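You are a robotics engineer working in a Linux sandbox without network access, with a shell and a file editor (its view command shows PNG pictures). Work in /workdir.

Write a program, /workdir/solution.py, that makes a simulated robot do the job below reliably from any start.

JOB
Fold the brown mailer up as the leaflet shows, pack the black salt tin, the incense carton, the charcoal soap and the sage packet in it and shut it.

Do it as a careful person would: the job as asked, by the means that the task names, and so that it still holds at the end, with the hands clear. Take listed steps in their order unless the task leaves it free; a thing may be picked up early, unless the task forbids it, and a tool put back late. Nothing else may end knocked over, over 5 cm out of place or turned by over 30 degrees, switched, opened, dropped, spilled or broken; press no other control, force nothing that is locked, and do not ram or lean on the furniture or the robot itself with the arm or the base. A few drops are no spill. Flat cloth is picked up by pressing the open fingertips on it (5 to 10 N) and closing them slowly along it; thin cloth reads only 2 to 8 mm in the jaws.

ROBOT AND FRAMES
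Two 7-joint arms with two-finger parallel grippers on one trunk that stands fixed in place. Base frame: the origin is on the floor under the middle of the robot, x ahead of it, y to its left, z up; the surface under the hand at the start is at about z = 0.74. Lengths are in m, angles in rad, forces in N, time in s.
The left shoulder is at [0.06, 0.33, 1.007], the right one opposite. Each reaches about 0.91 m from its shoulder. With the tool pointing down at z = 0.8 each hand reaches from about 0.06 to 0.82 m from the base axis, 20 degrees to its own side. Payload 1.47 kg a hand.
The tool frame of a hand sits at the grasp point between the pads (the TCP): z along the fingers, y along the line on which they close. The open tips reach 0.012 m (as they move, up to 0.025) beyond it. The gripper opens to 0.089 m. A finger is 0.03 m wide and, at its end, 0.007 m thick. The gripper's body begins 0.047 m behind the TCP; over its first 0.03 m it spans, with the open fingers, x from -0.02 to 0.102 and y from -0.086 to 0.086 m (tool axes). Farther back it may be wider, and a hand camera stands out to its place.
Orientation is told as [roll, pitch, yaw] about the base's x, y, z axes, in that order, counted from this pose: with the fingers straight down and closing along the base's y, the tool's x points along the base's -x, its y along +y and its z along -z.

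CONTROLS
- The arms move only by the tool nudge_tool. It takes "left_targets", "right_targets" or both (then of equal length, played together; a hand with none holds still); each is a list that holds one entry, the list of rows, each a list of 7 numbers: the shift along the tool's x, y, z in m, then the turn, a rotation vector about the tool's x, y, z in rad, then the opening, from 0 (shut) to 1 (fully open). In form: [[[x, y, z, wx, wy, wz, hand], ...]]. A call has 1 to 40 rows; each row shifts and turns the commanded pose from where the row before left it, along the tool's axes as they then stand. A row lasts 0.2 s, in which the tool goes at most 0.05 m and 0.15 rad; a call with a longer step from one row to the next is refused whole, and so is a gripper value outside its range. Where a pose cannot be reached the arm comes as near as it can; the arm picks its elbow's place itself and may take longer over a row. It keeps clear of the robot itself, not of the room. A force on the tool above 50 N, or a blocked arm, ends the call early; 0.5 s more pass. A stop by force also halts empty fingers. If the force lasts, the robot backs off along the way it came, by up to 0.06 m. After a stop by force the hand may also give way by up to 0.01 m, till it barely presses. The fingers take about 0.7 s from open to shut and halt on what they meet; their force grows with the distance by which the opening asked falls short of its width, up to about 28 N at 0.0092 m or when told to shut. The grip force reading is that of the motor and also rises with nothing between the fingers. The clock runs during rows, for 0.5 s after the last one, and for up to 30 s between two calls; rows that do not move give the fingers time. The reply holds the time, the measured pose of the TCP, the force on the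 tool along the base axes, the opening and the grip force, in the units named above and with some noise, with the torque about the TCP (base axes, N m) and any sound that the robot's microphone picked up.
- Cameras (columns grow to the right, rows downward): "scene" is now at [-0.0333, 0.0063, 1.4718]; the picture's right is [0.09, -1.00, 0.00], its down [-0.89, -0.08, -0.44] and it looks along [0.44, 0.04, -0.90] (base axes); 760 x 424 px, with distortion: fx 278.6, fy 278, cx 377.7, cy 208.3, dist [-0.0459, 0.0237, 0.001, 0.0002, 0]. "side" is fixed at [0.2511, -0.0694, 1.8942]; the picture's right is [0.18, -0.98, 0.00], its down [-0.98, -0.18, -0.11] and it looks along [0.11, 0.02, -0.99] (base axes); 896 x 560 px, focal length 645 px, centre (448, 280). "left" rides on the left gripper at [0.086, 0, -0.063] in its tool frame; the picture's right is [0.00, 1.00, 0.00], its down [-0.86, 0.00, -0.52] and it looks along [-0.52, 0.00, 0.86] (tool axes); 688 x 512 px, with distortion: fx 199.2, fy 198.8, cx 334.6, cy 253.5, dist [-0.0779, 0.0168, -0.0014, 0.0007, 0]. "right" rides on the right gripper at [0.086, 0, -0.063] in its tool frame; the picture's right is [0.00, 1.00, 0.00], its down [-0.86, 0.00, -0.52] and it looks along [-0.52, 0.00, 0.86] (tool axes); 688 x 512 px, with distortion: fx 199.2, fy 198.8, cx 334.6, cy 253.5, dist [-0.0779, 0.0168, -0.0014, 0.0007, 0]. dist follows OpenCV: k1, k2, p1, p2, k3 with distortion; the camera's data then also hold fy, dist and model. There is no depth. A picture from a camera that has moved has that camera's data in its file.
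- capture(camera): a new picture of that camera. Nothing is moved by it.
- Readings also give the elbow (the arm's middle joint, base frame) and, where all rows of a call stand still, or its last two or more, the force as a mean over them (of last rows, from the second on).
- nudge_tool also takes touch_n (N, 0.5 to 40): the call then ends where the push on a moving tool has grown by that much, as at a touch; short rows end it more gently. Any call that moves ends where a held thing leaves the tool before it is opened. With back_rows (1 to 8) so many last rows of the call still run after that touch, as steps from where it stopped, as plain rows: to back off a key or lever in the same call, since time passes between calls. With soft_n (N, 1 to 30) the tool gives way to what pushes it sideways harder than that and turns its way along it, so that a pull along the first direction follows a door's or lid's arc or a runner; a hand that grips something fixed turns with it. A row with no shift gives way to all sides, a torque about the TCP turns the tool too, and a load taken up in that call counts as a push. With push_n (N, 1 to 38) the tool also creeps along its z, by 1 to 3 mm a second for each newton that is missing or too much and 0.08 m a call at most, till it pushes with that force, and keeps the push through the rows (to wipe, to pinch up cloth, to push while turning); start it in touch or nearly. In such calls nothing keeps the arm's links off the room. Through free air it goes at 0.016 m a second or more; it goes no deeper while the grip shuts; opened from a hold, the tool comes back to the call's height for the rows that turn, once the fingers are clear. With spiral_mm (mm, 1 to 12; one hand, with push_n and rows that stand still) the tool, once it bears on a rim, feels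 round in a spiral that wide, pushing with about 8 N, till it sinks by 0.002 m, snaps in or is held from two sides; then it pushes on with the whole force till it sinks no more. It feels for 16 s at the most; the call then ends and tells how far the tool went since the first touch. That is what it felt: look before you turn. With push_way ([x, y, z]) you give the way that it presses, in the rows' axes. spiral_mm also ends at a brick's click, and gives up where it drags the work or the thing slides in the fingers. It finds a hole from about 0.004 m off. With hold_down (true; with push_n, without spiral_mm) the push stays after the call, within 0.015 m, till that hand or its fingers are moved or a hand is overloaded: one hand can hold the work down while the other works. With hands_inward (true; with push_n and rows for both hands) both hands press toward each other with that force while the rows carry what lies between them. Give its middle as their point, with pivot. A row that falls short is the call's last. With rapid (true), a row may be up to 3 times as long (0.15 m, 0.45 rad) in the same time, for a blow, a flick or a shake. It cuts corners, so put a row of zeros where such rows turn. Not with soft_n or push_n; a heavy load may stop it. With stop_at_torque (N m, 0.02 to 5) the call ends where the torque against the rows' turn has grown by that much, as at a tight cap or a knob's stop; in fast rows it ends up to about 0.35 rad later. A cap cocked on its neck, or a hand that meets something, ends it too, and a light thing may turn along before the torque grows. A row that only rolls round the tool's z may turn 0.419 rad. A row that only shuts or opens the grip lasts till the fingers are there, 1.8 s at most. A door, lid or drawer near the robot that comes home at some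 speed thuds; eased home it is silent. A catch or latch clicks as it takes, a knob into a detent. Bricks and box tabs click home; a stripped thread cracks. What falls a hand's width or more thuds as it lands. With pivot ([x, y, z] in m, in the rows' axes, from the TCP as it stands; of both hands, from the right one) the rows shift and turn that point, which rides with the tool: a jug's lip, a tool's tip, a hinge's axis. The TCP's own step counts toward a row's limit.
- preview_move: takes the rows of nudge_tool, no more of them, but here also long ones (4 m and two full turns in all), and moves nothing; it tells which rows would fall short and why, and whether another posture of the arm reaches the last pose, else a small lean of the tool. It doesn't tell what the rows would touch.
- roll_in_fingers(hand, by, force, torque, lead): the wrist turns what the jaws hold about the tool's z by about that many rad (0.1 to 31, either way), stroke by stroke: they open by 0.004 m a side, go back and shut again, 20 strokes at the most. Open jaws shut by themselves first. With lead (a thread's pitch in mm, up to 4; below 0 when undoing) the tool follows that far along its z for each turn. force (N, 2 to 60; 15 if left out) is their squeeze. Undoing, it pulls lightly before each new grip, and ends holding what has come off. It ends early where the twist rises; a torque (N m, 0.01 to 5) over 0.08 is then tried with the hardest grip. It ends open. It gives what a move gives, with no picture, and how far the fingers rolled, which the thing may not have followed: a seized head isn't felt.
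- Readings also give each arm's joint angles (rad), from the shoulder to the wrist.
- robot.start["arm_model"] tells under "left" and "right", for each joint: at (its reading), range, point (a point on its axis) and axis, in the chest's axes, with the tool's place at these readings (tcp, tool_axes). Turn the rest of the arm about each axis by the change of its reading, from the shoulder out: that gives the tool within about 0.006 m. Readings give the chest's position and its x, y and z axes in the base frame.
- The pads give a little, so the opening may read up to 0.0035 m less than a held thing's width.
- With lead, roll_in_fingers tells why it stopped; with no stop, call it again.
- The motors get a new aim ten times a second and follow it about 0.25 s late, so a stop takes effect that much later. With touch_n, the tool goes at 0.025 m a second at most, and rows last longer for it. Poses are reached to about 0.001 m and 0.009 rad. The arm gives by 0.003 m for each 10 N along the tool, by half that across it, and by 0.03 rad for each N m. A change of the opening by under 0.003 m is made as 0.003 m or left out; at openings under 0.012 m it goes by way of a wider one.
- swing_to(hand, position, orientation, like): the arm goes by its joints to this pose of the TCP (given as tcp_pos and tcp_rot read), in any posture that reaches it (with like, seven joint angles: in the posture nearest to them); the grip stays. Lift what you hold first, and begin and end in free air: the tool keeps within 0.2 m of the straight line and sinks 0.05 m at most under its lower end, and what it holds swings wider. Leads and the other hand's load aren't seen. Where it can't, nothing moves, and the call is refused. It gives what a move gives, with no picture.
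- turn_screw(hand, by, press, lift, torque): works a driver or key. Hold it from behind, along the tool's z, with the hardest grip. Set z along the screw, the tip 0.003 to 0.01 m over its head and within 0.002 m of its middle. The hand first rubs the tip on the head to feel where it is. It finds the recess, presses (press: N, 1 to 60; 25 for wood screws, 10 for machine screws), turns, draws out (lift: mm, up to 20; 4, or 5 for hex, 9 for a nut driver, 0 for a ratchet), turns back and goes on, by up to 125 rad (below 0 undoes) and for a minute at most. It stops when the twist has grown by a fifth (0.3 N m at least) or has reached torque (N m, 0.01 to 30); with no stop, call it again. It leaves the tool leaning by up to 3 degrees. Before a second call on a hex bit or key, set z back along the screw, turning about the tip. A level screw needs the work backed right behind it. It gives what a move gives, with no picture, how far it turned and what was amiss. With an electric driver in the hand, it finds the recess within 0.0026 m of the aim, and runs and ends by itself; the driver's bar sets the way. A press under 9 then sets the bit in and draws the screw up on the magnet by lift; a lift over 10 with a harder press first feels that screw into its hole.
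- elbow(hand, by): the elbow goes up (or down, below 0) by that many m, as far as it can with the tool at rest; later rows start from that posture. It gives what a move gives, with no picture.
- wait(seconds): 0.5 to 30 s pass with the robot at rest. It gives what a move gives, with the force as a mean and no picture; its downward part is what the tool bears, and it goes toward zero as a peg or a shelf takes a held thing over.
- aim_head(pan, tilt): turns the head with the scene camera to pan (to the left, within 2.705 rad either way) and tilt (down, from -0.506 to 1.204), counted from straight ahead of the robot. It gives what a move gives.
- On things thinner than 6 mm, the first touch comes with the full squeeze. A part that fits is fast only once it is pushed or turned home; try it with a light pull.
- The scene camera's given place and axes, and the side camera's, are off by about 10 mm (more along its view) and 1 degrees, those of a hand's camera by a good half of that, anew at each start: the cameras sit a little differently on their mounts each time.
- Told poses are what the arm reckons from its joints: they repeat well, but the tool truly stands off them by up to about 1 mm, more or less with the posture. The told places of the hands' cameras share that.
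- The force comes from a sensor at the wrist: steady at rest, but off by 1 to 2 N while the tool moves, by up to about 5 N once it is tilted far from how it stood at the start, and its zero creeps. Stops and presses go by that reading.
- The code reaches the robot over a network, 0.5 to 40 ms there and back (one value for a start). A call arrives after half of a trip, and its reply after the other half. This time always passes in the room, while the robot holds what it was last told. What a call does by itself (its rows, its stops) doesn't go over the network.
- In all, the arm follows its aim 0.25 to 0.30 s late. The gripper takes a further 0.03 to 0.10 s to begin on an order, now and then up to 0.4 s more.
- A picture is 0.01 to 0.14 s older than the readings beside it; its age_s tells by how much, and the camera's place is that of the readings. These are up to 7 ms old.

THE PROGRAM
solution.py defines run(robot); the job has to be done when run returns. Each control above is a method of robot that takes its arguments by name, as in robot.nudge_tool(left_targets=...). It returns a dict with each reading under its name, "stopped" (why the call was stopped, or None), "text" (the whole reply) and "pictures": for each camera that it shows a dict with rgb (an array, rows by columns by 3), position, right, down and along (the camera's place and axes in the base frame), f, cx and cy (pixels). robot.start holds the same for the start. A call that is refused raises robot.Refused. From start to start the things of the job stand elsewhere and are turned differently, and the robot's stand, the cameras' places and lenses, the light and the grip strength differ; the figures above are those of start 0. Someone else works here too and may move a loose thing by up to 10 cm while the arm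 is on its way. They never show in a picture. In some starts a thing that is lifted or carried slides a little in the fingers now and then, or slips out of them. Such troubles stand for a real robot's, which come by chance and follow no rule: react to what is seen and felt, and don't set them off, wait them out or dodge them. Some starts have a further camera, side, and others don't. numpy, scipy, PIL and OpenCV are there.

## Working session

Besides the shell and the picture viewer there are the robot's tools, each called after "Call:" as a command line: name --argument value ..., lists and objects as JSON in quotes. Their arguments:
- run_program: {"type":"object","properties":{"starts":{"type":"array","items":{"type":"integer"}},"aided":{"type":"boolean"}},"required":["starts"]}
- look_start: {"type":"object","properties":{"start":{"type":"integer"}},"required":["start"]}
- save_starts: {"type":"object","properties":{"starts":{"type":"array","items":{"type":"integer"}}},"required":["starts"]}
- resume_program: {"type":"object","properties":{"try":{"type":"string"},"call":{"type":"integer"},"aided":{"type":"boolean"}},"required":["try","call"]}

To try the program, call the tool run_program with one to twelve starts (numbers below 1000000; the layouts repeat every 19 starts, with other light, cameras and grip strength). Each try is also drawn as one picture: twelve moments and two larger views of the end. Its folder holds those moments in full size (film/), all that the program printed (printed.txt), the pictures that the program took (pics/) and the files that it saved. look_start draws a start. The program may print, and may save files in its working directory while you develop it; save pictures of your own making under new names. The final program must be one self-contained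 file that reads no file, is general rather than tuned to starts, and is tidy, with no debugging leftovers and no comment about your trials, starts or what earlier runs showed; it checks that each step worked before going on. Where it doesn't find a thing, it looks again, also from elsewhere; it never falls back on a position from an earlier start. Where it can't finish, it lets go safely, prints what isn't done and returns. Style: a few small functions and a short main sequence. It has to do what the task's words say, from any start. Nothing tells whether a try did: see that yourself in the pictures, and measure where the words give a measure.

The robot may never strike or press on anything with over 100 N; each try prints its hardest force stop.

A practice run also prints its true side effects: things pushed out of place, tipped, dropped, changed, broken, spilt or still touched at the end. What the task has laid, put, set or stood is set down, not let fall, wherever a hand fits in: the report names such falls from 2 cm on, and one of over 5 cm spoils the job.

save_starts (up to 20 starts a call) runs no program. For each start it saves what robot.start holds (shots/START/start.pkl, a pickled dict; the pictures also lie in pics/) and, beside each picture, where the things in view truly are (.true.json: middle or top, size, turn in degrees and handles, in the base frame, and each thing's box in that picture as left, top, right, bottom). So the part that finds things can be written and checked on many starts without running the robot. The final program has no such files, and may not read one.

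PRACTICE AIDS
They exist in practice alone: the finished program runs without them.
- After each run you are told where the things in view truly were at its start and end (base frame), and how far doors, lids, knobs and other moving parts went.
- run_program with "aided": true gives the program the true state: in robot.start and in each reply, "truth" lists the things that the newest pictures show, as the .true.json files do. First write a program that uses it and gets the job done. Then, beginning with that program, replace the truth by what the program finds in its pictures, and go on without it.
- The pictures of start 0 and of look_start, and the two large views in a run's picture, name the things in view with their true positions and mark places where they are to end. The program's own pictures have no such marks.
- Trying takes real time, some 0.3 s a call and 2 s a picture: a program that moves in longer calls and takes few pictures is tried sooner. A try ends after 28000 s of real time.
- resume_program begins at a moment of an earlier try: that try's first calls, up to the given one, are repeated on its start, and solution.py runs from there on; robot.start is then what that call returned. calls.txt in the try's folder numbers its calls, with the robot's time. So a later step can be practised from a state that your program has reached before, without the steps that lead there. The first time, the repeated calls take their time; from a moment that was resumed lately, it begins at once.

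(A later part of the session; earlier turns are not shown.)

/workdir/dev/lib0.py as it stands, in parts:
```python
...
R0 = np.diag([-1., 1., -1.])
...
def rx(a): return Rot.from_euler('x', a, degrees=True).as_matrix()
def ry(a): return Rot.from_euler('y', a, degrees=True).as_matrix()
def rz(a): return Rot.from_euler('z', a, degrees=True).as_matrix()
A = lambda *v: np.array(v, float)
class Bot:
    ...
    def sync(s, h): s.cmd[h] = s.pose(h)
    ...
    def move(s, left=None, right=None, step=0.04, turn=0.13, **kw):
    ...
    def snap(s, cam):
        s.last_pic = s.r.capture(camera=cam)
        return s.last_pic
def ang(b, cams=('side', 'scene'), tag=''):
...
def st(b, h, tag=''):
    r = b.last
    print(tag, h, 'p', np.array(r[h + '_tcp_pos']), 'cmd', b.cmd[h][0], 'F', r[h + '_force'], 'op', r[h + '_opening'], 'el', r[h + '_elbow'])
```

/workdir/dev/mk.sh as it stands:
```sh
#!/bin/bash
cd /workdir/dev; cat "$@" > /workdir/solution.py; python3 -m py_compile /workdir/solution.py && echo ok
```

View /workdir/tmp/a.jpg

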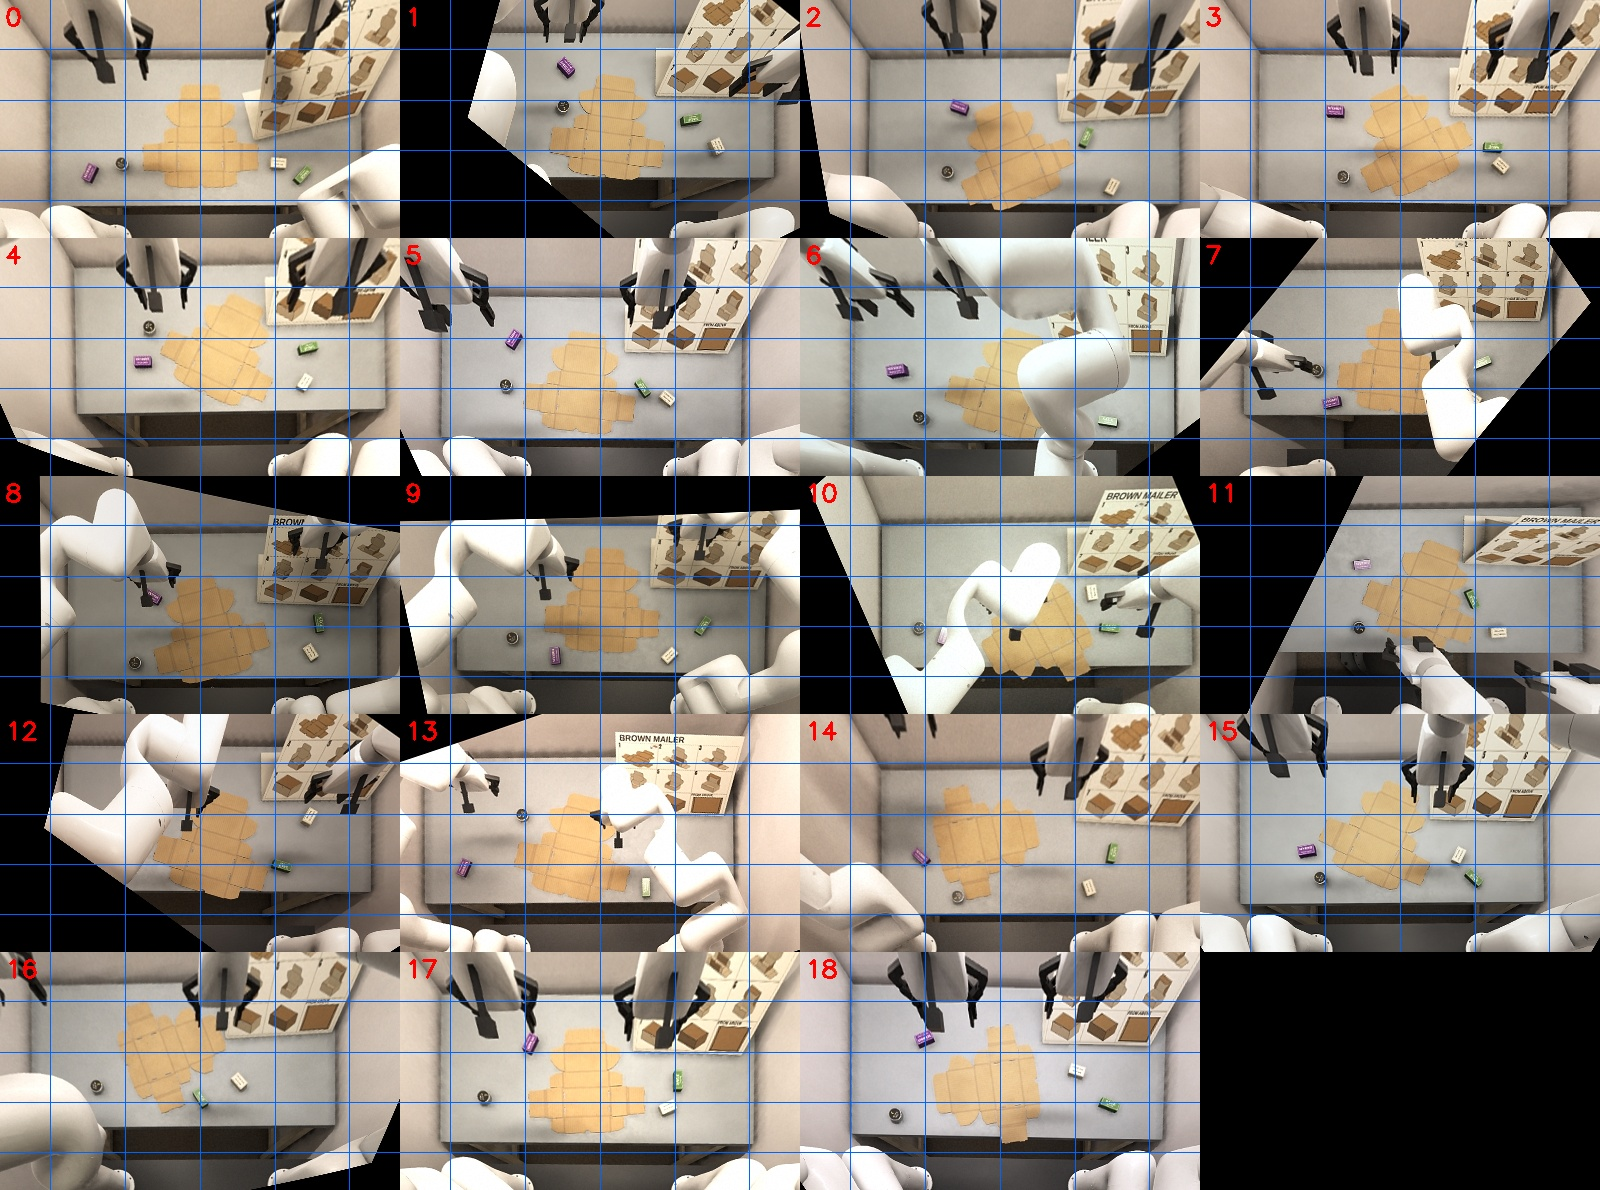

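```bash
cd /workdir/dev; cat >> lib0.py <<'E'
def reach(g):
    """how far the tips stand beyond the TCP at this opening"""
    half = g * 0.0444
    return 0.0245 - (np.sqrt(.055**2 - (.0090)**2) - np.sqrt(.055**2 - (half - .0090)**2))
def settle(b, h, n=2):
    for _ in range(n):
        p, R = b.cmd[h]; b.sync(h); b.move(**{h: [(p, R)] * 2})
E
cat > e2.py <<'E'
def run(robot):
    b = Bot(robot)
    C = A(.389, -.002, 0)
    RL = rx(-25) @ R0   # tips lean toward -y, body toward +y
    tipL = C + A(0, .05, .743)
    RR = rx(8) @ R0
    b.move(left=[(tipL - RL[:,2]*.025 + A(0,0,.03), RL, 0)], right=[(A(.389,-.2,.9), RR, 1), (A(.389,-.193,.785), RR, 1)])
    b.move(left=[(b.cmd['left'][0]-A(0,0,.04),)], touch_n=4); st(b,'left')
    b.move(left=[(b.cmd['left'][0]-A(0,0,.006),)]); st(b,'left')
    b.move(right=[(b.cmd['right'][0]-A(0,0,.04),)], touch_n=3); st(b,'right')
    b.move(right=[(b.cmd['right'][0]+A(0,.02,.0003),)], touch_n=3, step=.002); st(b,'right')
    b.move(right=[(b.cmd['right'][0]+A(0,.002,.0),)]); st(b,'right')
    ang(b, ('right',))
    for i in range(10):
        b.move(right=[(b.cmd['right'][0]+A(0,.0003+.0004*i,.005),)], step=.002); st(b,'right')
        ang(b, ('right',))
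E
./mk.sh lib0.py e2.py
```

```text
ok
```

Call:
run_program --starts '[0]' --aided true

```text
start 0: the program ran to its end; ended at 23 s after 27 calls; force stops 0; side effects: order box is still touched; picture: runs/006_start0/film.png
truly, at the start (base frame, m): brown mailer middle [0.389, -0.002, 0.741], turned -90.0 degrees; black salt tin middle [0.355, 0.302, 0.749], turned -117.0 degrees; brown mailer inside top [0.393, -0.002, 0.743], turned -90.0 degrees; incense carton middle [0.323, 0.426, 0.749], turned -26.0 degrees; charcoal soap middle [0.357, -0.302, 0.749], turned -95.0 degrees; sage packet middle [0.313, -0.397, 0.749], turned 138.0 degrees; leaflet middle [0.595, -0.393, 0.873], turned -77.0 degrees; brown mailer right lid wing middle [0.563, -0.107, 0.741], turned to 0.0 degrees (shut 90.0, open 0.0); brown mailer right back ear middle [0.475, -0.117, 0.741], turned to 0.0 degrees (shut 90.0, open 0.0); brown mailer right inner wall middle [0.389, -0.196, 0.741], turned to 0.0 degrees (shut 90.0, open 0.0); brown mailer right wall top middle [0.389, -0.162, 0.741], turned to 0.0 degrees (shut 90.0, open 0.0); brown mailer left inner wall middle [0.389, 0.192, 0.741], turned to 0.0 degrees (shut 90.0, open 0.0); brown mailer left wall top middle [0.389, 0.158, 0.741], turned to 0.0 degrees (shut 90.0, open 0.0); brown mailer left outer wall middle [0.389, 0.123, 0.741], turned to -0.0 degrees (shut 90.0, open 0.0); brown mailer right outer wall middle [0.389, -0.127, 0.741], turned to -0.0 degrees (shut 90.0, open 0.0); brown mailer left back ear middle [0.475, 0.113, 0.741], turned to 0.0 degrees (shut 90.0, open 0.0)
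truly, at the end (base frame, m): brown mailer middle [0.389, 0.0, 0.741], turned -90.0 degrees; black salt tin middle [0.355, 0.302, 0.749], turned -117.0 degrees; brown mailer inside top [0.393, 0.0, 0.743], turned -90.0 degrees; incense carton middle [0.323, 0.426, 0.749], turned -26.0 degrees; charcoal soap middle [0.357, -0.302, 0.749], turned -95.0 degrees; sage packet middle [0.313, -0.397, 0.749], turned 138.0 degrees; brown mailer right wall top middle [0.389, -0.159, 0.742], turned to 0.8 degrees (shut 90.0, open 0.0); brown mailer left outer wall middle [0.389, 0.125, 0.742], turned to 0.0 degrees (shut 90.0, open 0.0); brown mailer right inner wall middle [0.389, -0.194, 0.743], turned to 0.6 degrees (shut 90.0, open 0.0); brown mailer right outer wall middle [0.389, -0.125, 0.742], turned to 0.6 degrees (shut 90.0, open 0.0); brown mailer left wall top middle [0.389, 0.16, 0.742], turned to -0.0 degrees (shut 90.0, open 0.0); brown mailer left front ear middle [0.303, 0.116, 0.742], turned to 0.0 degrees (shut 90.0, open 0.0); brown mailer left back ear middle [0.476, 0.115, 0.742], turned to 0.0 degrees (shut 90.0, open 0.0); brown mailer front wall middle [0.301, 0.001, 0.742], turned to 0.0 degrees (shut 90.0, open 0.0); brown mailer back wall middle [0.477, 0.0, 0.741], turned to -0.0 degrees (shut 90.0, open 0.0); brown mailer right front ear middle [0.302, -0.114, 0.742], turned to 0.0 degrees (shut 90.0, open 0.0)
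truly, parts that move: brown mailer right lid wing turns from 90 (shut) to 0 (open) degrees: 0 at the start, 0 to 0 on the way, 0 at the end; brown mailer right back ear turns from 90 (shut) to 0 (open) degrees: 0 at the start, 0 to 0 on the way, 0 at the end; brown mailer right inner wall turns from 90 (shut) to 0 (open) degrees: 0 at the start, 0 to 0.6 on the way, 0.6 at the end; brown mailer right wall top turns from 90 (shut) to 0 (open) degrees: 0 at the start, 0 to 0.8 on the way, 0.8 at the end; brown mailer left inner wall turns from 90 (shut) to 0 (open) degrees: 0 at the start, 0 to 0 on the way, 0 at the end; brown mailer left wall top turns from 90 (shut) to 0 (open) degrees: 0 at the start, 0 to 0 on the way, -0 at the end; brown mailer left outer wall turns from 90 (shut) to 0 (open) degrees: -0 at the start, -0 to -0 on the way, 0 at the end; brown mailer right outer wall turns from 90 (shut) to 0 (open) degrees: -0 at the start, -0 to 1.7 on the way, 0.6 at the end
row': 1.7, 'rwt': 0.5}
 right p [ 0.3885 -0.1798  0.7686] cmd [ 0.3894 -0.1803  0.7693] F [0.2, 0.0, -0.5] op 0.0888 el [0.1739, -0.4621, 1.248]
 M [0.389, 0.0, 0.741] -90.0 0 {'bw': -0.0, 'fw': 0.0, 'lbe': 0.0, 'lfe': 0.0, 'low': 0.0, 'lwt': -0.0, 'rfe': 0.0, 'riw': 0.6, 'row': 0.7, 'rwt': 0.8}
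 right p [ 0.3887 -0.1787  0.7742] cmd [ 0.3894 -0.1792  0.7743] F [0.4, -0.1, -0.3] op 0.0888 el [0.1701, -0.4639, 1.2491]
 M [0.389, 0.0, 0.741] -90.0 0 {'bw': -0.0, 'fw': 0.0, 'lbe': 0.0, 'lfe': 0.0, 'low': 0.0, 'lwt': -0.0, 'rfe': 0.0, 'riw': 0.6, 'row': 0.7, 'rwt': 0.8}
 right p [ 0.3883 -0.1783  0.7788] cmd [ 0.3894 -0.1777  0.7793] F [0.2, -0.2, -0.3] op 0.0888 el [0.1669, -0.4658, 1.2491]
 M [0.389, 0.0, 0.741] -90.0 0 {'bw': -0.0, 'fw': 0.0, 'lbe': 0.0, 'lfe': 0.0, 'low': 0.0, 'lwt': -0.0, 'rfe': 0.0, 'riw': 0.6, 'row': 0.7, 'rwt': 0.8}
 right p [ 0.3891 -0.1754  0.7843] cmd [ 0.3894 -0.1758  0.7843] F [0.4, -0.4, -0.5] op 0.0888 el [0.1651, -0.4669, 1.2499]
 M [0.389, 0.0, 0.741] -90.0 0 {'bw': -0.0, 'fw': 0.0, 'lbe': 0.0, 'lfe': 0.0, 'low': 0.0, 'lwt': -0.0, 'rbe': 0.0, 'riw': 0.6, 'row': 0.6, 'rwt': 0.8}
 right p [ 0.3887 -0.1738  0.7887] cmd [ 0.3894 -0.1735  0.7893] F [0.2, -0.2, -0.4] op 0.0888 el [0.163, -0.4682, 1.2499]
 M [0.389, 0.0, 0.741] -90.0 0 {'bw': -0.0, 'fw': 0.0, 'lbe': 0.0, 'lfe': 0.0, 'low': 0.0, 'lwt': -0.0, 'rfe': 0.0, 'riw': 0.6, 'row': 0.6, 'rwt': 0.8}
 right p [ 0.3881 -0.1705  0.7938] cmd [ 0.3894 -0.1708  0.7943] F [0.3, -0.2, -0.3] op 0.0888 el [0.161, -0.469, 1.2502]
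 M [0.389, 0.0, 0.741] -90.0 0 {'bw': -0.0, 'fw': 0.0, 'lbe': 0.0, 'lfe': 0.0, 'low': 0.0, 'lwt': -0.0, 'rfe': 0.0, 'riw': 0.6, 'row': 0.6, 'rwt': 0.8}
 right p [ 0.3892 -0.1677  0.7992] cmd [ 0.3894 -0.1677  0.7993] F [0.2, 0.3, -0.3] op 0.0888 el [0.1592, -0.4701, 1.2499]
 M [0.389, 0.0, 0.741] -90.0 0 {'bw': -0.0, 'fw': 0.0, 'lbe': 0.0, 'lfe': 0.0, 'low': 0.0, 'lwt': -0.0, 'rbe': 0.0, 'riw': 0.6, 'row': 0.6, 'rwt': 0.8}
 right p [ 0.3886 -0.1641  0.804 ] cmd [ 0.3894 -0.1642  0.8043] F [0.1, 0.1, -0.5] op 0.0888 el [0.1579, -0.4702, 1.2512]
 M [0.389, 0.0, 0.741] -90.0 0 {'bw': -0.0, 'fw': 0.0, 'lbe': 0.0, 'lfe': 0.0, 'low': 0.0, 'lwt': -0.0, 'rfe': 0.0, 'riw': 0.6, 'row': 0.6, 'rwt': 0.8}
 right p [ 0.3888 -0.1605  0.8087] cmd [ 0.3894 -0.1603  0.8093] F [0.0, -0.3, -0.4] op 0.0888 el [0.1579, -0.4702, 1.2512]
 M [0.389, 0.0, 0.741] -90.0 0 {'bw': -0.0, 'fw': 0.0, 'lbe': 0.0, 'lfe': 0.0, 'low': 0.0, 'lwt': -0.0, 'rfe': 0.0, 'riw': 0.6, 'row': 0.6, 'rwt': 0.8}
```

```bash
cd /workdir; head -13 runs/006_start0/printed.txt | cut -c1-200
```

```text
STOP stopped in row 2 (left hand): the force on the tool changed by as much
 left p [0.3886 0.0582 0.767 ] cmd [0.3886 0.0582 0.767 ] F [0.0, 0.1, 1.5] op 0.0 el [0.2091, 0.363, 1.263]
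 left p [0.3885 0.0581 0.7658] cmd [0.3886 0.0582 0.761 ] F [-3.6, 1.2, 14.7] op 0.0 el [0.21, 0.3639, 1.2619]
STOP stopped in row 2 (right hand): the force on the tool changed by as muc
 right p [ 0.3887 -0.1934  0.7591] cmd [ 0.3887 -0.1934  0.7591] F [0.2, 0.3, -0.2] op 0.0888 el [0.1742, -0.465, 1.2471]
STOP stopped in row 8 (right hand): the force on the tool changed by as muc
 right p [ 0.3894 -0.1833  0.7593] cmd [ 0.3894 -0.1833  0.7593] F [0.3, -0.4, 0.7] op 0.0888 el [0.1811, -0.4598, 1.2461]
 right p [ 0.389  -0.1816  0.7591] cmd [ 0.3894 -0.1813  0.7593] F [0.2, -1.5, 0.1] op 0.0888 el [0.1809, -0.4589, 1.246]
 M [0.389, 0.0, 0.742] -90.0 0 {'bw': -0.0, 'fw': 0.0, 'lbe': 0.0, 'lfe': 0.0, 'low': 0.0, 'lwt': -0.0, 'rbe': 0.0, 'riw': 0.0, 'row': 0.0, 'rwt': 0.0}
 right p [ 0.3887 -0.1816  0.7642] cmd [ 0.3894 -0.181   0.7643] F [0.3, -0.2, -0.3] op 0.0888 el [0.1768, -0.4607, 1.2468]
 M [0.389, 0.0, 0.741] -90.0 0 {'bw': -0.0, 'fw': 0.0, 'lbe': 0.0, 'lfe': 0.0, 'low': 0.0, 'lwt': -0.0, 'rfe': 0.0, 'riw': 0.3, 'row': 1.7, 'rwt': 0.5}
 right p [ 0.3885 -0.1798  0.7686] cmd [ 0.3894 -0.1803  0.7693] F [0.2, 0.0, -0.5] op 0.0888 el [0.1739, -0.4621, 1.248]
 M [0.389, 0.0, 0.741] -90.0 0 {'bw': -0.0, 'fw': 0.0, 'lbe': 0.0, 'lfe': 0.0, 'low': 0.0, 'lwt': -0.0, 'rfe': 0.0, 'riw': 0.6, 'row': 0.7, 'rwt': 0.8}
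```

```bash
cd /workdir/dev; cat >> lib0.py <<'E'
_log = open('log.txt', 'w')
def print(*a):
    _log.write(' '.join(str(x) for x in a) + '\n'); _log.flush()
def st(b, h, tag=''):
    r = b.last
    print(tag, h[0], np.array(r[h + '_tcp_pos']), 'err', np.round(1000*(np.array(r[h + '_tcp_pos'])-b.cmd[h][0]),1), 'F', r[h + '_force'], 'op', r[h + '_opening'], 'ely', r[h + '_elbow'][1])
def ang(b, cams=('side', 'scene'), tag=''):
    th = {}
    for c in cams:
        r = b.snap(c)
        for t in r.get('truth') or []: th[t['name']] = t
    short = lambda n: ''.join(w[0] for w in n.replace('brown mailer ', '').split())
    m = th.get('brown mailer', {})
    print(tag, 'M', m.get('centre'), m.get('yaw'), m.get('tilt'), ' '.join('%s=%g' % (short(n), t['now']) for n, t in sorted(th.items()) if abs(t.get('now', 0)) > .25))
    return th
E
cat > last.sh <<'E'
#!/bin/bash
d=$(ls -d /workdir/runs/* | tail -${1:-1} | head -1); echo $d; cat $d/log.txt | cut -c1-230
E
chmod +x last.sh
cat > e2.py <<'E'
def run(robot):
    b = Bot(robot)
    C = A(.389, -.002, 0)
    RL = rx(-25) @ R0   # tips lean toward -y, body toward +y
    tipL = C + A(0, .06, .743)
    RR = rx(8) @ R0
    b.move(left=[(tipL - RL[:,2]*.025 + A(0,0,.03), RL, 0)], right=[(A(.389,-.2,.9), RR, 1), (A(.389,-.188,.775), RR, 1)])
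    b.move(left=[(b.cmd['left'][0]-A(0,0,.04),)], touch_n=4); st(b,'left')
    b.move(left=[(b.cmd['left'][0]-A(0,0,.006),)]); st(b,'left')
    b.move(right=[(b.cmd['right'][0]-A(0,0,.04),)], touch_n=3); st(b,'right')
    ang(b, ('right',))
    way = list(RR.T @ A(0,1,0))
    b.move(right=[(b.cmd['right'][0]+A(0,0,.0003),)]*6, push_n=4, push_way=way); st(b,'right'); b.sync('right')
    ang(b, ('right',))
    b.move(right=[(b.cmd['right'][0]+A(0,0,.02),)], step=.002, push_n=4, push_way=way); st(b,'right'); b.sync('right')
    print(b.last['text'].split('head pan')[1])
    ang(b, ('right',))
    for i in range(6):
        b.move(right=[(b.cmd['right'][0]+A(0,.004+.002*i,.01),)], step=.003); st(b,'right')
        ang(b, ('right',))
    b.move(right=[(b.cmd['right'][0]+A(0,-.03,.08),)]); st(b,'right')
    ang(b, ('right',))
    robot.wait(seconds=10)
    ang(b, ('right',))
E
./mk.sh lib0.py e2.py
```

```text
ok
```

Call:
run_program --starts '[0]' --aided true

```text
start 0: the program ran to its end; ended at 33 s after 25 calls; force stops 0; side effects: order box is still touched; picture: runs/007_start0/film.png
truly, at the start (base frame, m): brown mailer middle [0.389, -0.002, 0.741], turned -90.0 degrees; black salt tin middle [0.355, 0.302, 0.749], turned -117.0 degrees; brown mailer inside top [0.393, -0.002, 0.743], turned -90.0 degrees; incense carton middle [0.323, 0.426, 0.749], turned -26.0 degrees; charcoal soap middle [0.357, -0.302, 0.749], turned -95.0 degrees; sage packet middle [0.313, -0.397, 0.749], turned 138.0 degrees; leaflet middle [0.595, -0.393, 0.873], turned -77.0 degrees; brown mailer right lid wing middle [0.563, -0.107, 0.741], turned to 0.0 degrees (shut 90.0, open 0.0); brown mailer right back ear middle [0.475, -0.117, 0.741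], turned to 0.0 degrees (shut 90.0, open 0.0); brown mailer right inner wall middle [0.389, -0.196, 0.741], turned to 0.0 degrees (shut 90.0, open 0.0); brown mailer right wall top middle [0.389, -0.162, 0.741], turned to 0.0 degrees (shut 90.0, open 0.0); brown mailer left inner wall middle [0.389, 0.192, 0.741], turned to 0.0 degrees (shut 90.0, open 0.0); brown mailer left wall top middle [0.389, 0.158, 0.741], turned to 0.0 degrees (shut 90.0, open 0.0); brown mailer left outer wall middle [0.389, 0.123, 0.741], turned to -0.0 degrees (shut 90.0, open 0.0); brown mailer right outer wall middle [0.389, -0.127, 0.741], turned to -0.0 degrees (shut 90.0, open 0.0); brown mailer left back ear middle [0.475, 0.113, 0.741], turned to 0.0 degrees (shut 90.0, open 0.0)
truly, at the end (base frame, m): brown mailer middle [0.39, 0.002, 0.741], turned -90.0 degrees; black salt tin middle [0.355, 0.302, 0.749], turned -117.0 degrees; brown mailer inside top [0.394, 0.002, 0.743], turned -90.0 degrees; incense carton middle [0.323, 0.426, 0.749], turned -26.0 degrees; charcoal soap middle [0.357, -0.302, 0.749], turned -95.0 degrees; sage packet middle [0.313, -0.397, 0.749], turned 138.0 degrees; brown mailer left outer wall middle [0.39, 0.127, 0.742], turned to 0.0 degrees (shut 90.0, open 0.0); brown mailer left wall top middle [0.39, 0.162, 0.742], turned to 0.0 degrees (shut 90.0, open 0.0); brown mailer left front ear middle [0.303, 0.117, 0.742], turned to 0.0 degrees (shut 90.0, open 0.0); brown mailer left back ear middle [0.477, 0.117, 0.742], turned to 0.0 degrees (shut 90.0, open 0.0); brown mailer front wall middle [0.302, 0.002, 0.742], turned to 0.0 degrees (shut 90.0, open 0.0); brown mailer back wall middle [0.478, 0.002, 0.741], turned to -0.0 degrees (shut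 90.0, open 0.0); brown mailer left inner wall middle [0.39, 0.196, 0.742], turned to -0.0 degrees (shut 90.0, open 0.0); brown mailer right wall top middle [0.389, -0.158, 0.742], turned to -0.1 degrees (shut 90.0, open 0.0); brown mailer right outer wall middle [0.389, -0.123, 0.742], turned to 0.1 degrees (shut 90.0, open 0.0); brown mailer right inner wall middle [0.389, -0.192, 0.742], turned to 0.0 degrees (shut 90.0, open 0.0)
truly, parts that move: brown mailer right lid wing turns from 90 (shut) to 0 (open) degrees: 0 at the start, 0 to 0 on the way, 0 at the end; brown mailer right back ear turns from 90 (shut) to 0 (open) degrees: 0 at the start, 0 to 0 on the way, 0 at the end; brown mailer right inner wall turns from 90 (shut) to 0 (open) degrees: 0 at the start, 0 to 6.6 on the way, 0 at the end; brown mailer right wall top turns from 90 (shut) to 0 (open) degrees: 0 at the start, -0.1 to 6.9 on the way, -0.1 at the end; brown mailer left inner wall turns from 90 (shut) to 0 (open) degrees: 0 at the start, 0 to 0 on the way, -0 at the end; brown mailer left wall top turns from 90 (shut) to 0 (open) degrees: 0 at the start, 0 to 0 on the way, 0 at the end; brown mailer left outer wall turns from 90 (shut) to 0 (open) degrees: -0 at the start, -0 to -0 on the way, 0 at the end; brown mailer right outer wall turns from 90 (shut) to 0 (open) degrees: -0 at the start, -0 to 6.3 on the way, 0.1 at the end
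```

```bash
/workdir/dev/last.sh
```

```text
/workdir/runs/007_start0
STOP stopped in row 2 (left hand): the force on the tool changed by as much
 l [0.3887 0.0688 0.767 ] err [0. 0. 0.] F [0.5, 0.3, 1.3] op 0.0 ely 0.3691
 l [0.3886 0.0687 0.7657] err [-0.1 -0.1  4.7] F [-4.2, 3.5, 16.0] op 0.0 ely 0.3689
STOP stopped in row 2 (right hand): the force on the tool changed by as muc
 r [ 0.3886 -0.1893  0.7591] err [0. 0. 0.] F [0.2, -0.2, 0.0] op 0.0888 ely -0.458
 M [0.389, -0.002, 0.741] -90.0 0 
 r [ 0.3887 -0.1825  0.7592] err [ 0.1  6.8 -0.2] F [0.3, -3.2, 0.2] op 0.0888 ely -0.4549
 M [0.389, -0.001, 0.741] -90.0 0 
 r [ 0.3884 -0.1793  0.7787] err [-0.3  3.2 -0.5] F [0.4, -2.9, -0.3] op 0.0888 ely -0.4622
, tilt: [0.093, 1.112]
 M [0.389, 0.0, 0.741] -90.0 0 riw=3.8 row=4.8 rwt=4.1
 r [ 0.3888 -0.1752  0.7887] err [0.4 0.1 0. ] F [-0.2, -3.0, -0.3] op 0.0888 ely -0.4641
 M [0.39, 0.001, 0.741] -90.0 0 riw=6.6 row=6.3 rwt=6.9
 r [ 0.389  -0.169   0.7986] err [ 0.6  0.3 -0.1] F [0.2, -0.2, -0.3] op 0.0888 ely -0.4661
 M [0.39, 0.002, 0.741] -90.0 0 
 r [ 0.3889 -0.1606  0.8091] err [0.5 0.7 0.4] F [0.1, -0.3, -0.3] op 0.0888 ely -0.4671
 M [0.39, 0.002, 0.741] -90.0 0 
 r [ 0.3886 -0.1507  0.8193] err [0.2 0.6 0.6] F [0.2, 0.0, -0.1] op 0.0888 ely -0.466
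 M [0.39, 0.002, 0.741] -90.0 0 
 r [ 0.3884 -0.1392  0.8291] err [0.  0.1 0.4] F [0.2, -0.1, 0.0] op 0.0888 ely -0.464
 M [0.39, 0.002, 0.741] -90.0 0 
 r [ 0.3886 -0.1253  0.8393] err [ 0.2 -0.   0.6] F [0.2, 0.1, -0.4] op 0.0888 ely -0.459
 M [0.39, 0.002, 0.741] -90.0 0 
 r [ 0.3884 -0.1552  0.9191] err [0.  0.1 0.4] F [0.0, -0.1, -0.5] op 0.0888 ely -0.5091
 M [0.39, 0.002, 0.741] -90.0 0 
 M [0.39, 0.002, 0.741] -90.0 0 
```

```bash
cd /workdir/dev; cat > e2.py <<'E'
def run(robot):
    b = Bot(robot)
    C = A(.389, -.002, 0)
    RL = rx(-35) @ R0   # tips lean toward -y, body toward +y
    tipL = C + A(0, .08, .743)
    RR = ry(-8) @ rz(-90) @ R0
    corner = A(0, -.0444, .012)
    P = lambda x, z, R=RR: A(x, -.06, z) - R @ corner
    b.move(left=[(tipL - RL[:,2]*.025 + A(0,0,.03), RL, 0)], right=[(A(.35,-.15,.9), RR, 1), (P(.262,.76), RR, 1)]); st(b,'right')
    b.move(left=[(b.cmd['left'][0]-A(0,0,.04),)], touch_n=4); st(b,'left')
    b.move(left=[(b.cmd['left'][0]-A(0,0,.006),)]); st(b,'left')
    b.move(right=[(b.cmd['right'][0]-A(0,0,.04),)], touch_n=3); st(b,'right')
    print('corner', b.cmd['right'][0] + RR @ corner)
    hx, L = .389-.0563, .0632
    arc = lambda t, r: P(hx - r*np.cos(np.radians(t)), .7412 + r*np.sin(np.radians(t)))
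    b.move(right=[(arc(0, L+.002),), (arc(0, L-.002),), (arc(0, L-.002),)] + [(arc(t, L-.003),) for t in range(5, 65, 8)]); st(b,'right')
    ang(b, ('right','side'))
    b.move(right=[(b.cmd['right'][0]+A(-.03,0,.02),)]); st(b,'right')
    ang(b, ('right','side'))
    for t in (90, 120, 150):
        b.move(right=[(P(hx-.07,.80),), (P(hx-.07,.747),), (P(hx-.05,.747),)] + [(arc(u, .045),) for u in range(10, t+1, 10)]); st(b,'right')
        ang(b, ('right','side'))
        b.move(right=[(arc(u, .05),) for u in range(t, 20, -15)]+[(P(hx-.07,.80),)]); st(b,'right')
        ang(b, ('right','side'))
    robot.wait(seconds=20)
    ang(b, ('right','side'))
E
./mk.sh lib0.py e2.py
```

```text
ok
```

Call:
run_program --starts '[0]' --aided true

```text
start 0: the program ran to its end; ended at 52 s after 31 calls; force stops 0; side effects: order box is still touched; picture: runs/008_start0/film.png
truly, at the start (base frame, m): brown mailer middle [0.389, -0.002, 0.741], turned -90.0 degrees; black salt tin middle [0.355, 0.302, 0.749], turned -117.0 degrees; brown mailer inside top [0.393, -0.002, 0.743], turned -90.0 degrees; incense carton middle [0.323, 0.426, 0.749], turned -26.0 degrees; charcoal soap middle [0.357, -0.302, 0.749], turned -95.0 degrees; sage packet middle [0.313, -0.397, 0.749], turned 138.0 degrees; leaflet middle [0.595, -0.393, 0.873], turned -77.0 degrees; brown mailer right lid wing middle [0.563, -0.107, 0.741], turned to 0.0 degrees (shut 90.0, open 0.0); brown mailer right back ear middle [0.475, -0.117, 0.741], turned to 0.0 degrees (shut 90.0, open 0.0); brown mailer right inner wall middle [0.389, -0.196, 0.741], turned to 0.0 degrees (shut 90.0, open 0.0); brown mailer right wall top middle [0.389, -0.162, 0.741], turned to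 0.0 degrees (shut 90.0, open 0.0); brown mailer left inner wall middle [0.389, 0.192, 0.741], turned to 0.0 degrees (shut 90.0, open 0.0); brown mailer left wall top middle [0.389, 0.158, 0.741], turned to 0.0 degrees (shut 90.0, open 0.0); brown mailer left outer wall middle [0.389, 0.123, 0.741], turned to -0.0 degrees (shut 90.0, open 0.0); brown mailer right outer wall middle [0.389, -0.127, 0.741], turned to -0.0 degrees (shut 90.0, open 0.0); brown mailer left back ear middle [0.475, 0.113, 0.741], turned to 0.0 degrees (shut 90.0, open 0.0)
truly, at the end (base frame, m): brown mailer middle [0.39, -0.002, 0.741], turned -89.0 degrees; black salt tin middle [0.355, 0.302, 0.749], turned -117.0 degrees; brown mailer inside top [0.394, -0.002, 0.743], turned -89.0 degrees; incense carton middle [0.323, 0.426, 0.749], turned -26.0 degrees; charcoal soap middle [0.357, -0.302, 0.749], turned -95.0 degrees; sage packet middle [0.313, -0.397, 0.749], turned 138.0 degrees; brown mailer left outer wall middle [0.389, 0.123, 0.742], turned to 0.0 degrees (shut 90.0, open 0.0); brown mailer left wall top middle [0.388, 0.157, 0.742], turned to -0.0 degrees (shut 90.0, open 0.0); brown mailer left back ear middle [0.476, 0.114, 0.742], turned to 0.0 degrees (shut 90.0, open 0.0); brown mailer left front ear middle [0.302, 0.111, 0.742], turned to 0.0 degrees (shut 90.0, open 0.0); brown mailer front wall middle [0.303, -0.004, 0.742], turned to 0.5 degrees (shut 90.0, open 0.0); brown mailer right front ear middle [0.305, -0.119, 0.742], turned to -0.0 degrees (shut 90.0, open 0.0); brown mailer left inner wall middle [0.388, 0.192, 0.742], turned to -0.0 degrees (shut 90.0, open 0.0); brown mailer back wall middle [0.479, -0.001, 0.741], turned to -0.0 degrees (shut 90.0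, open 0.0); brown mailer right outer wall middle [0.392, -0.127, 0.741], turned to -0.0 degrees (shut 90.0, open 0.0); brown mailer right wall top middle [0.393, -0.162, 0.741], turned to 0.0 degrees (shut 90.0, open 0.0)
truly, parts that move: brown mailer right lid wing turns from 90 (shut) to 0 (open) degrees: 0 at the start, 0 to 0 on the way, 0 at the end; brown mailer right back ear turns from 90 (shut) to 0 (open) degrees: 0 at the start, 0 to 0 on the way, 0 at the end; brown mailer right inner wall turns from 90 (shut) to 0 (open) degrees: 0 at the start, 0 to 0 on the way, 0 at the end; brown mailer right wall top turns from 90 (shut) to 0 (open) degrees: 0 at the start, 0 to 0 on the way, 0 at the end; brown mailer left inner wall turns from 90 (shut) to 0 (open) degrees: 0 at the start, 0 to 0 on the way, -0 at the end; brown mailer left wall top turns from 90 (shut) to 0 (open) degrees: 0 at the start, 0 to 0 on the way, -0 at the end; brown mailer left outer wall turns from 90 (shut) to 0 (open) degrees: -0 at the start, -0 to -0 on the way, 0 at the end; brown mailer right outer wall turns from 90 (shut) to 0 (open) degrees: -0 at the start, -0 to -0 on the way, -0 at the end
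```

```bash
/workdir/dev/last.sh
```

```text
/workdir/runs/008_start0
 r [ 0.304  -0.061   0.7783] err [-0.3 -1.   0.2] F [0.0, 0.2, -0.3] op 0.0888 ely -0.2851
STOP stopped in row 2 (left hand): the force on the tool changed by as much
 l [0.3903 0.0928 0.7657] err [0. 0. 0.] F [-0.4, 0.8, 1.8] op 0.0 ely 0.445
 l [0.3895 0.0928 0.7646] err [-0.8  0.   4.9] F [-1.5, 2.6, 14.9] op 0.0 ely 0.446
STOP stopped in row 2 (right hand): the force on the tool changed by as muc
 r [ 0.303  -0.0604  0.759 ] err [0. 0. 0.] F [0.3, -0.4, 0.8] op 0.0888 ely -0.2571
corner [ 0.2607 -0.0604  0.7409]
 r [ 0.3464 -0.0603  0.8119] err [ 0.6 -0.3 -0. ] F [0.2, 0.0, -0.5] op 0.0888 ely -0.2988
 M [0.391, -0.002, 0.741] -89.0 0 fw=0.5
 r [ 0.3165 -0.0604  0.8318] err [ 0.7 -0.4 -0.1] F [0.3, 0.2, -0.2] op 0.0888 ely -0.3439
 M [0.391, -0.002, 0.741] -89.0 0 fw=0.5
 r [ 0.3758 -0.0595  0.804 ] err [ 0.8  0.5 -0.3] F [0.1, -0.1, -0.1] op 0.0888 ely -0.2659
 M [0.391, -0.002, 0.741] -89.0 0 fw=0.5
 r [ 0.3049 -0.0599  0.8172] err [-0.1  0.1 -0.9] F [0.6, -0.2, -0.4] op 0.0888 ely -0.3329
 M [0.391, -0.002, 0.741] -89.0 0 fw=0.5
 r [ 0.3986 -0.0585  0.7976] err [ 1.1  1.5 -0.6] F [0.2, -0.2, -0.5] op 0.0888 ely -0.2449
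 M [0.391, -0.002, 0.741] -89.0 0 fw=0.5
 r [ 0.3058 -0.0588  0.8175] err [ 0.8  1.2 -0.6] F [0.1, -0.3, -0.3] op 0.0888 ely -0.334
 M [0.391, -0.002, 0.741] -89.0 0 fw=0.5
 r [ 0.4153 -0.0581  0.7812] err [ 1.3  1.9 -0.6] F [0.2, -0.3, -0.2] op 0.0888 ely -0.218
 M [0.39, -0.002, 0.741] -89.0 0 fw=0.5
 r [ 0.3059 -0.059   0.8175] err [ 0.9  1.  -0.6] F [0.1, -0.2, -0.4] op 0.0888 ely -0.3331
 M [0.39, -0.002, 0.741] -89.0 0 fw=0.5
 M [0.39, -0.002, 0.741] -89.0 0 fw=0.5
```

```bash
cd /workdir/dev; cat > e2.py <<'E'
def run(robot):
    b = Bot(robot)
    C = A(.389, -.002, 0)
    RL = rx(-35) @ R0   # tips lean toward -y, body toward +y
    tipL = C + A(0, .03, .743)
    RR = rx(4) @ R0
    corner = A(0, -.0444, .012)
    P = lambda y, z, R=RR: A(.389, y, z) - R @ corner
    b.move(left=[(tipL - RL[:,2]*.025 + A(0,0,.03), RL, 0)], right=[(A(.389,-.2,.9), RR, 1), (P(-.233,.76), RR, 1)]); st(b,'right')
    b.move(left=[(b.cmd['left'][0]-A(0,0,.04),)], touch_n=4); st(b,'left')
    b.move(left=[(b.cmd['left'][0]-A(0,0,.008),)]); st(b,'left')
    b.move(right=[(b.cmd['right'][0]-A(0,0,.04),)], touch_n=3); st(b,'right')
    way = list(RR.T @ A(0,1,0))
    b.move(right=[(None,)]*6, push_n=5, push_way=way); st(b,'right'); b.sync('right')
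    c0 = b.cmd['right'][0] + RR @ corner; print('corner', c0)
    R1 = ry(15) @ RR
    R2 = rx(30) @ R1
    b.move(right=[(P(c0[1]+.0012,c0[2]+.008),), (P(c0[1]+.003,c0[2]+.02, R1), R1)], step=.006, turn=.14); st(b,'right')
    ang(b, ('right','side'))
    b.move(right=[(P(c0[1]+.008,c0[2]+.028, R2), R2), (P(c0[1]+.025,c0[2]+.028, R2), R2)], step=.006, turn=.14); st(b,'right')
    ang(b, ('right','side'))
    b.move(right=[(P(c0[1]+.06,c0[2]+.06, R2), R2)], step=.01, turn=.14); st(b,'right')
    ang(b, ('right','side'))
    b.move(right=[(P(c0[1]+.11,c0[2]+.1, R2), R2)], step=.01, turn=.14); st(b,'right')
    ang(b, ('right','side'))
    b.move(right=[(P(c0[1]-.01,c0[2]+.1, R2), R2)], step=.01, turn=.14); st(b,'right')
    ang(b, ('right','side'))
    robot.wait(seconds=20)
    ang(b, ('right','side'))
E
./mk.sh lib0.py e2.py
```

```text
ok
```

Call:
run_program --starts '[0]' --aided true

```text
start 0: the program ran to its end; ended at 40 s after 23 calls; force stops 0; side effects: none; picture: runs/009_start0/film.png
truly, at the start (base frame, m): brown mailer middle [0.389, -0.002, 0.741], turned -90.0 degrees; black salt tin middle [0.355, 0.302, 0.749], turned -117.0 degrees; brown mailer inside top [0.393, -0.002, 0.743], turned -90.0 degrees; incense carton middle [0.323, 0.426, 0.749], turned -26.0 degrees; charcoal soap middle [0.357, -0.302, 0.749], turned -95.0 degrees; sage packet middle [0.313, -0.397, 0.749], turned 138.0 degrees; leaflet middle [0.595, -0.393, 0.873], turned -77.0 degrees; brown mailer right lid wing middle [0.563, -0.107, 0.741], turned to 0.0 degrees (shut 90.0, open 0.0); brown mailer right back ear middle [0.475, -0.117, 0.741], turned to 0.0 degrees (shut 90.0, open 0.0); brown mailer right inner wall middle [0.389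, -0.196, 0.741], turned to 0.0 degrees (shut 90.0, open 0.0); brown mailer right wall top middle [0.389, -0.162, 0.741], turned to 0.0 degrees (shut 90.0, open 0.0); brown mailer left inner wall middle [0.389, 0.192, 0.741], turned to 0.0 degrees (shut 90.0, open 0.0); brown mailer left wall top middle [0.389, 0.158, 0.741], turned to 0.0 degrees (shut 90.0, open 0.0); brown mailer left outer wall middle [0.389, 0.123, 0.741], turned to -0.0 degrees (shut 90.0, open 0.0); brown mailer right outer wall middle [0.389, -0.127, 0.741], turned to -0.0 degrees (shut 90.0, open 0.0); brown mailer left back ear middle [0.475, 0.113, 0.741], turned to 0.0 degrees (shut 90.0, open 0.0)
truly, at the end (base frame, m): brown mailer middle [0.39, 0.001, 0.742], turned -90.0 degrees; black salt tin middle [0.355, 0.302, 0.749], turned -117.0 degrees; brown mailer inside top [0.394, 0.001, 0.743], turned -90.0 degrees; incense carton middle [0.323, 0.426, 0.749], turned -26.0 degrees; charcoal soap middle [0.357, -0.302, 0.749], turned -95.0 degrees; sage packet middle [0.313, -0.397, 0.749], turned 138.0 degrees; brown mailer left outer wall middle [0.39, 0.126, 0.742], turned to 0.0 degrees (shut 90.0, open 0.0); brown mailer front wall middle [0.302, 0.001, 0.742], turned to 0.0 degrees (shut 90.0, open 0.0); brown mailer back wall middle [0.478, 0.001, 0.742], turned to -0.0 degrees (shut 90.0, open 0.0); brown mailer left front ear middle [0.304, 0.116, 0.742], turned to 0.0 degrees (shut 90.0, open 0.0); brown mailer left back ear middle [0.477, 0.116, 0.742], turned to 0.0 degrees (shut 90.0, open 0.0); brown mailer left wall top middle [0.39, 0.161, 0.742], turned to -0.0 degrees (shut 90.0, open 0.0); brown mailer right wall top middle [0.39, -0.159, 0.742], turned to 1.2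 degrees (shut 90.0, open 0.0); brown mailer right outer wall middle [0.39, -0.124, 0.742], turned to 0.4 degrees (shut 90.0, open 0.0); brown mailer right inner wall middle [0.39, -0.193, 0.744], turned to 1.2 degrees (shut 90.0, open 0.0); brown mailer left inner wall middle [0.39, 0.195, 0.742], turned to -0.0 degrees (shut 90.0, open 0.0)
truly, parts that move: brown mailer right lid wing turns from 90 (shut) to 0 (open) degrees: 0 at the start, 0 to 0 on the way, 0 at the end; brown mailer right back ear turns from 90 (shut) to 0 (open) degrees: 0 at the start, 0 to 0 on the way, 0 at the end; brown mailer right inner wall turns from 90 (shut) to 0 (open) degrees: 0 at the start, 0 to 1.2 on the way, 1.2 at the end; brown mailer right wall top turns from 90 (shut) to 0 (open) degrees: 0 at the start, 0 to 1.2 on the way, 1.2 at the end; brown mailer left inner wall turns from 90 (shut) to 0 (open) degrees: 0 at the start, 0 to 0 on the way, -0 at the end; brown mailer left wall top turns from 90 (shut) to 0 (open) degrees: 0 at the start, 0 to 0 on the way, -0 at the end; brown mailer left outer wall turns from 90 (shut) to 0 (open) degrees: -0 at the start, -0 to -0 on the way, 0 at the end; brown mailer right outer wall turns from 90 (shut) to 0 (open) degrees: -0 at the start, -0 to 0.4 on the way, 0.4 at the end
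```

```bash
/workdir/dev/last.sh
```

```text
/workdir/runs/009_start0
 r [ 0.3892 -0.1905  0.7758] err [ 0.2 -1.   0.7] F [0.6, 0.1, -0.3] op 0.0888 ely -0.4491
STOP stopped in row 2 (left hand): the force on the tool changed by as much
 l [0.3894 0.0424 0.7657] err [0. 0. 0.] F [-0.3, 0.4, 2.1] op 0.0 ely 0.406
 l [0.3897 0.0424 0.7643] err [0.3 0.  6.6] F [-4.1, 3.9, 19.4] op 0.0 ely 0.407
STOP stopped in row 2 (right hand): the force on the tool changed by as muc
 r [ 0.3882 -0.1916  0.7554] err [0. 0. 0.] F [0.1, -0.2, 0.7] op 0.0888 ely -0.4409
 r [ 0.3887 -0.1805  0.7553] err [ 0.5 11.1 -0.1] F [0.7, -3.5, 0.8] op 0.0888 ely -0.436
corner [ 0.3887 -0.224   0.7402]
 r [ 0.3919 -0.175   0.7748] err [-1.   2.5  0. ] F [0.3, 0.3, -0.1] op 0.0888 ely -0.4649
 M [0.39, 0.001, 0.741] -90.0 0 riw=1.2 row=0.4 rwt=1.2
STOP stopped in row 6 (right hand): the arm was blocked (forearm on somethi
 r [ 0.3928 -0.1813  0.7998] err [0. 0. 0.] F [0.0, -0.2, -0.4] op 0.0888 ely -0.5531
 M [0.39, 0.001, 0.742] -90.0 0 riw=1.2 row=0.4 rwt=1.2
 r [ 0.3926 -0.1328  0.8353] err [-0.3  0.8  0.7] F [0.0, 0.1, -0.1] op 0.0888 ely -0.55
 M [0.39, 0.001, 0.741] -90.0 0 riw=1.2 row=0.4 rwt=1.2
 r [ 0.392  -0.0831  0.8751] err [-0.9  0.5  0.5] F [0.3, 0.1, -0.4] op 0.0888 ely -0.5299
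 M [0.39, 0.001, 0.741] -90.0 0 row=0.4 rwt=1.2
STOP stopped in row 10 (right hand): the arm was blocked (forearm on someth
 r [ 0.3902 -0.153   0.8778] err [0. 0. 0.] F [0.2, 0.3, 0.2] op 0.0888 ely -0.562
 M [0.39, 0.001, 0.742] -90.0 0 riw=1.2 row=0.4 rwt=1.2
 M [0.39, 0.001, 0.742] -90.0 0 riw=1.2 row=0.4 rwt=1.2
```

```bash
cd /workdir/dev; cat > e2.py <<'E'
def run(robot):
    b = Bot(robot)
    C = A(.389, -.002, 0)
    RL = rx(-25) @ R0   # tips lean toward -y, body toward +y
    tipL = C + A(0, .03, .743)
    corner = A(0, -.0444, .012)
    P = lambda y, z, R: A(.389, y, z) - R @ corner
    b.move(left=[(tipL - RL[:,2]*.025 + A(0,0,.03), RL, 0)], right=[(A(.389,-.2,.85), R0, 1)]); st(b,'right')
    for h in ('left','right'):
        b.last = robot.elbow(hand=h, by=.1); print(b.last[h+'_elbow'], b.last[h+'_joint angles'], b.last['text'].split('head pan')[1])
    b.move(left=[(b.cmd['left'][0]-A(0,0,.04),)], touch_n=4); st(b,'left')
    b.move(left=[(b.cmd['left'][0]-A(0,0,.008),)]); st(b,'left')
    for tilt, F, step in ((0,4,.002), (4,4,.002), (8,4,.002), (12,4,.002), (18,4,.002), (8,4,.005), (8,2,.002), (8,7,.002)):
        th = ang(b, ('right',), 'before')
        y0 = th['brown mailer']['centre'][1]
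        RR = rx(tilt) @ R0
        if tilt == 0: y0 -= 0
        b.move(right=[(P(y0-.231,.77,RR), RR, 1), (P(y0-.231,.75,RR), RR, 1)])
        b.move(right=[(b.cmd['right'][0]-A(0,0,.04),)], touch_n=3)
        way = list(RR.T @ A(0,1,0))
        b.move(right=[(None,)]*5 + [(b.cmd['right'][0]+A(0,0,.02),)], step=step, push_n=F, push_way=way); st(b,'right'); b.sync('right')
        ang(b, ('right',), (tilt, F, step))
        b.move(right=[(P(y0-.24,.775,RR), RR, 1), (P(y0-.215,.775,RR), RR, 1), (P(y0-.215,.744,RR), RR, 1), (P(y0-.215,.78,RR), RR, 1)])
E
./mk.sh lib0.py e2.py
```

```text
ok
```

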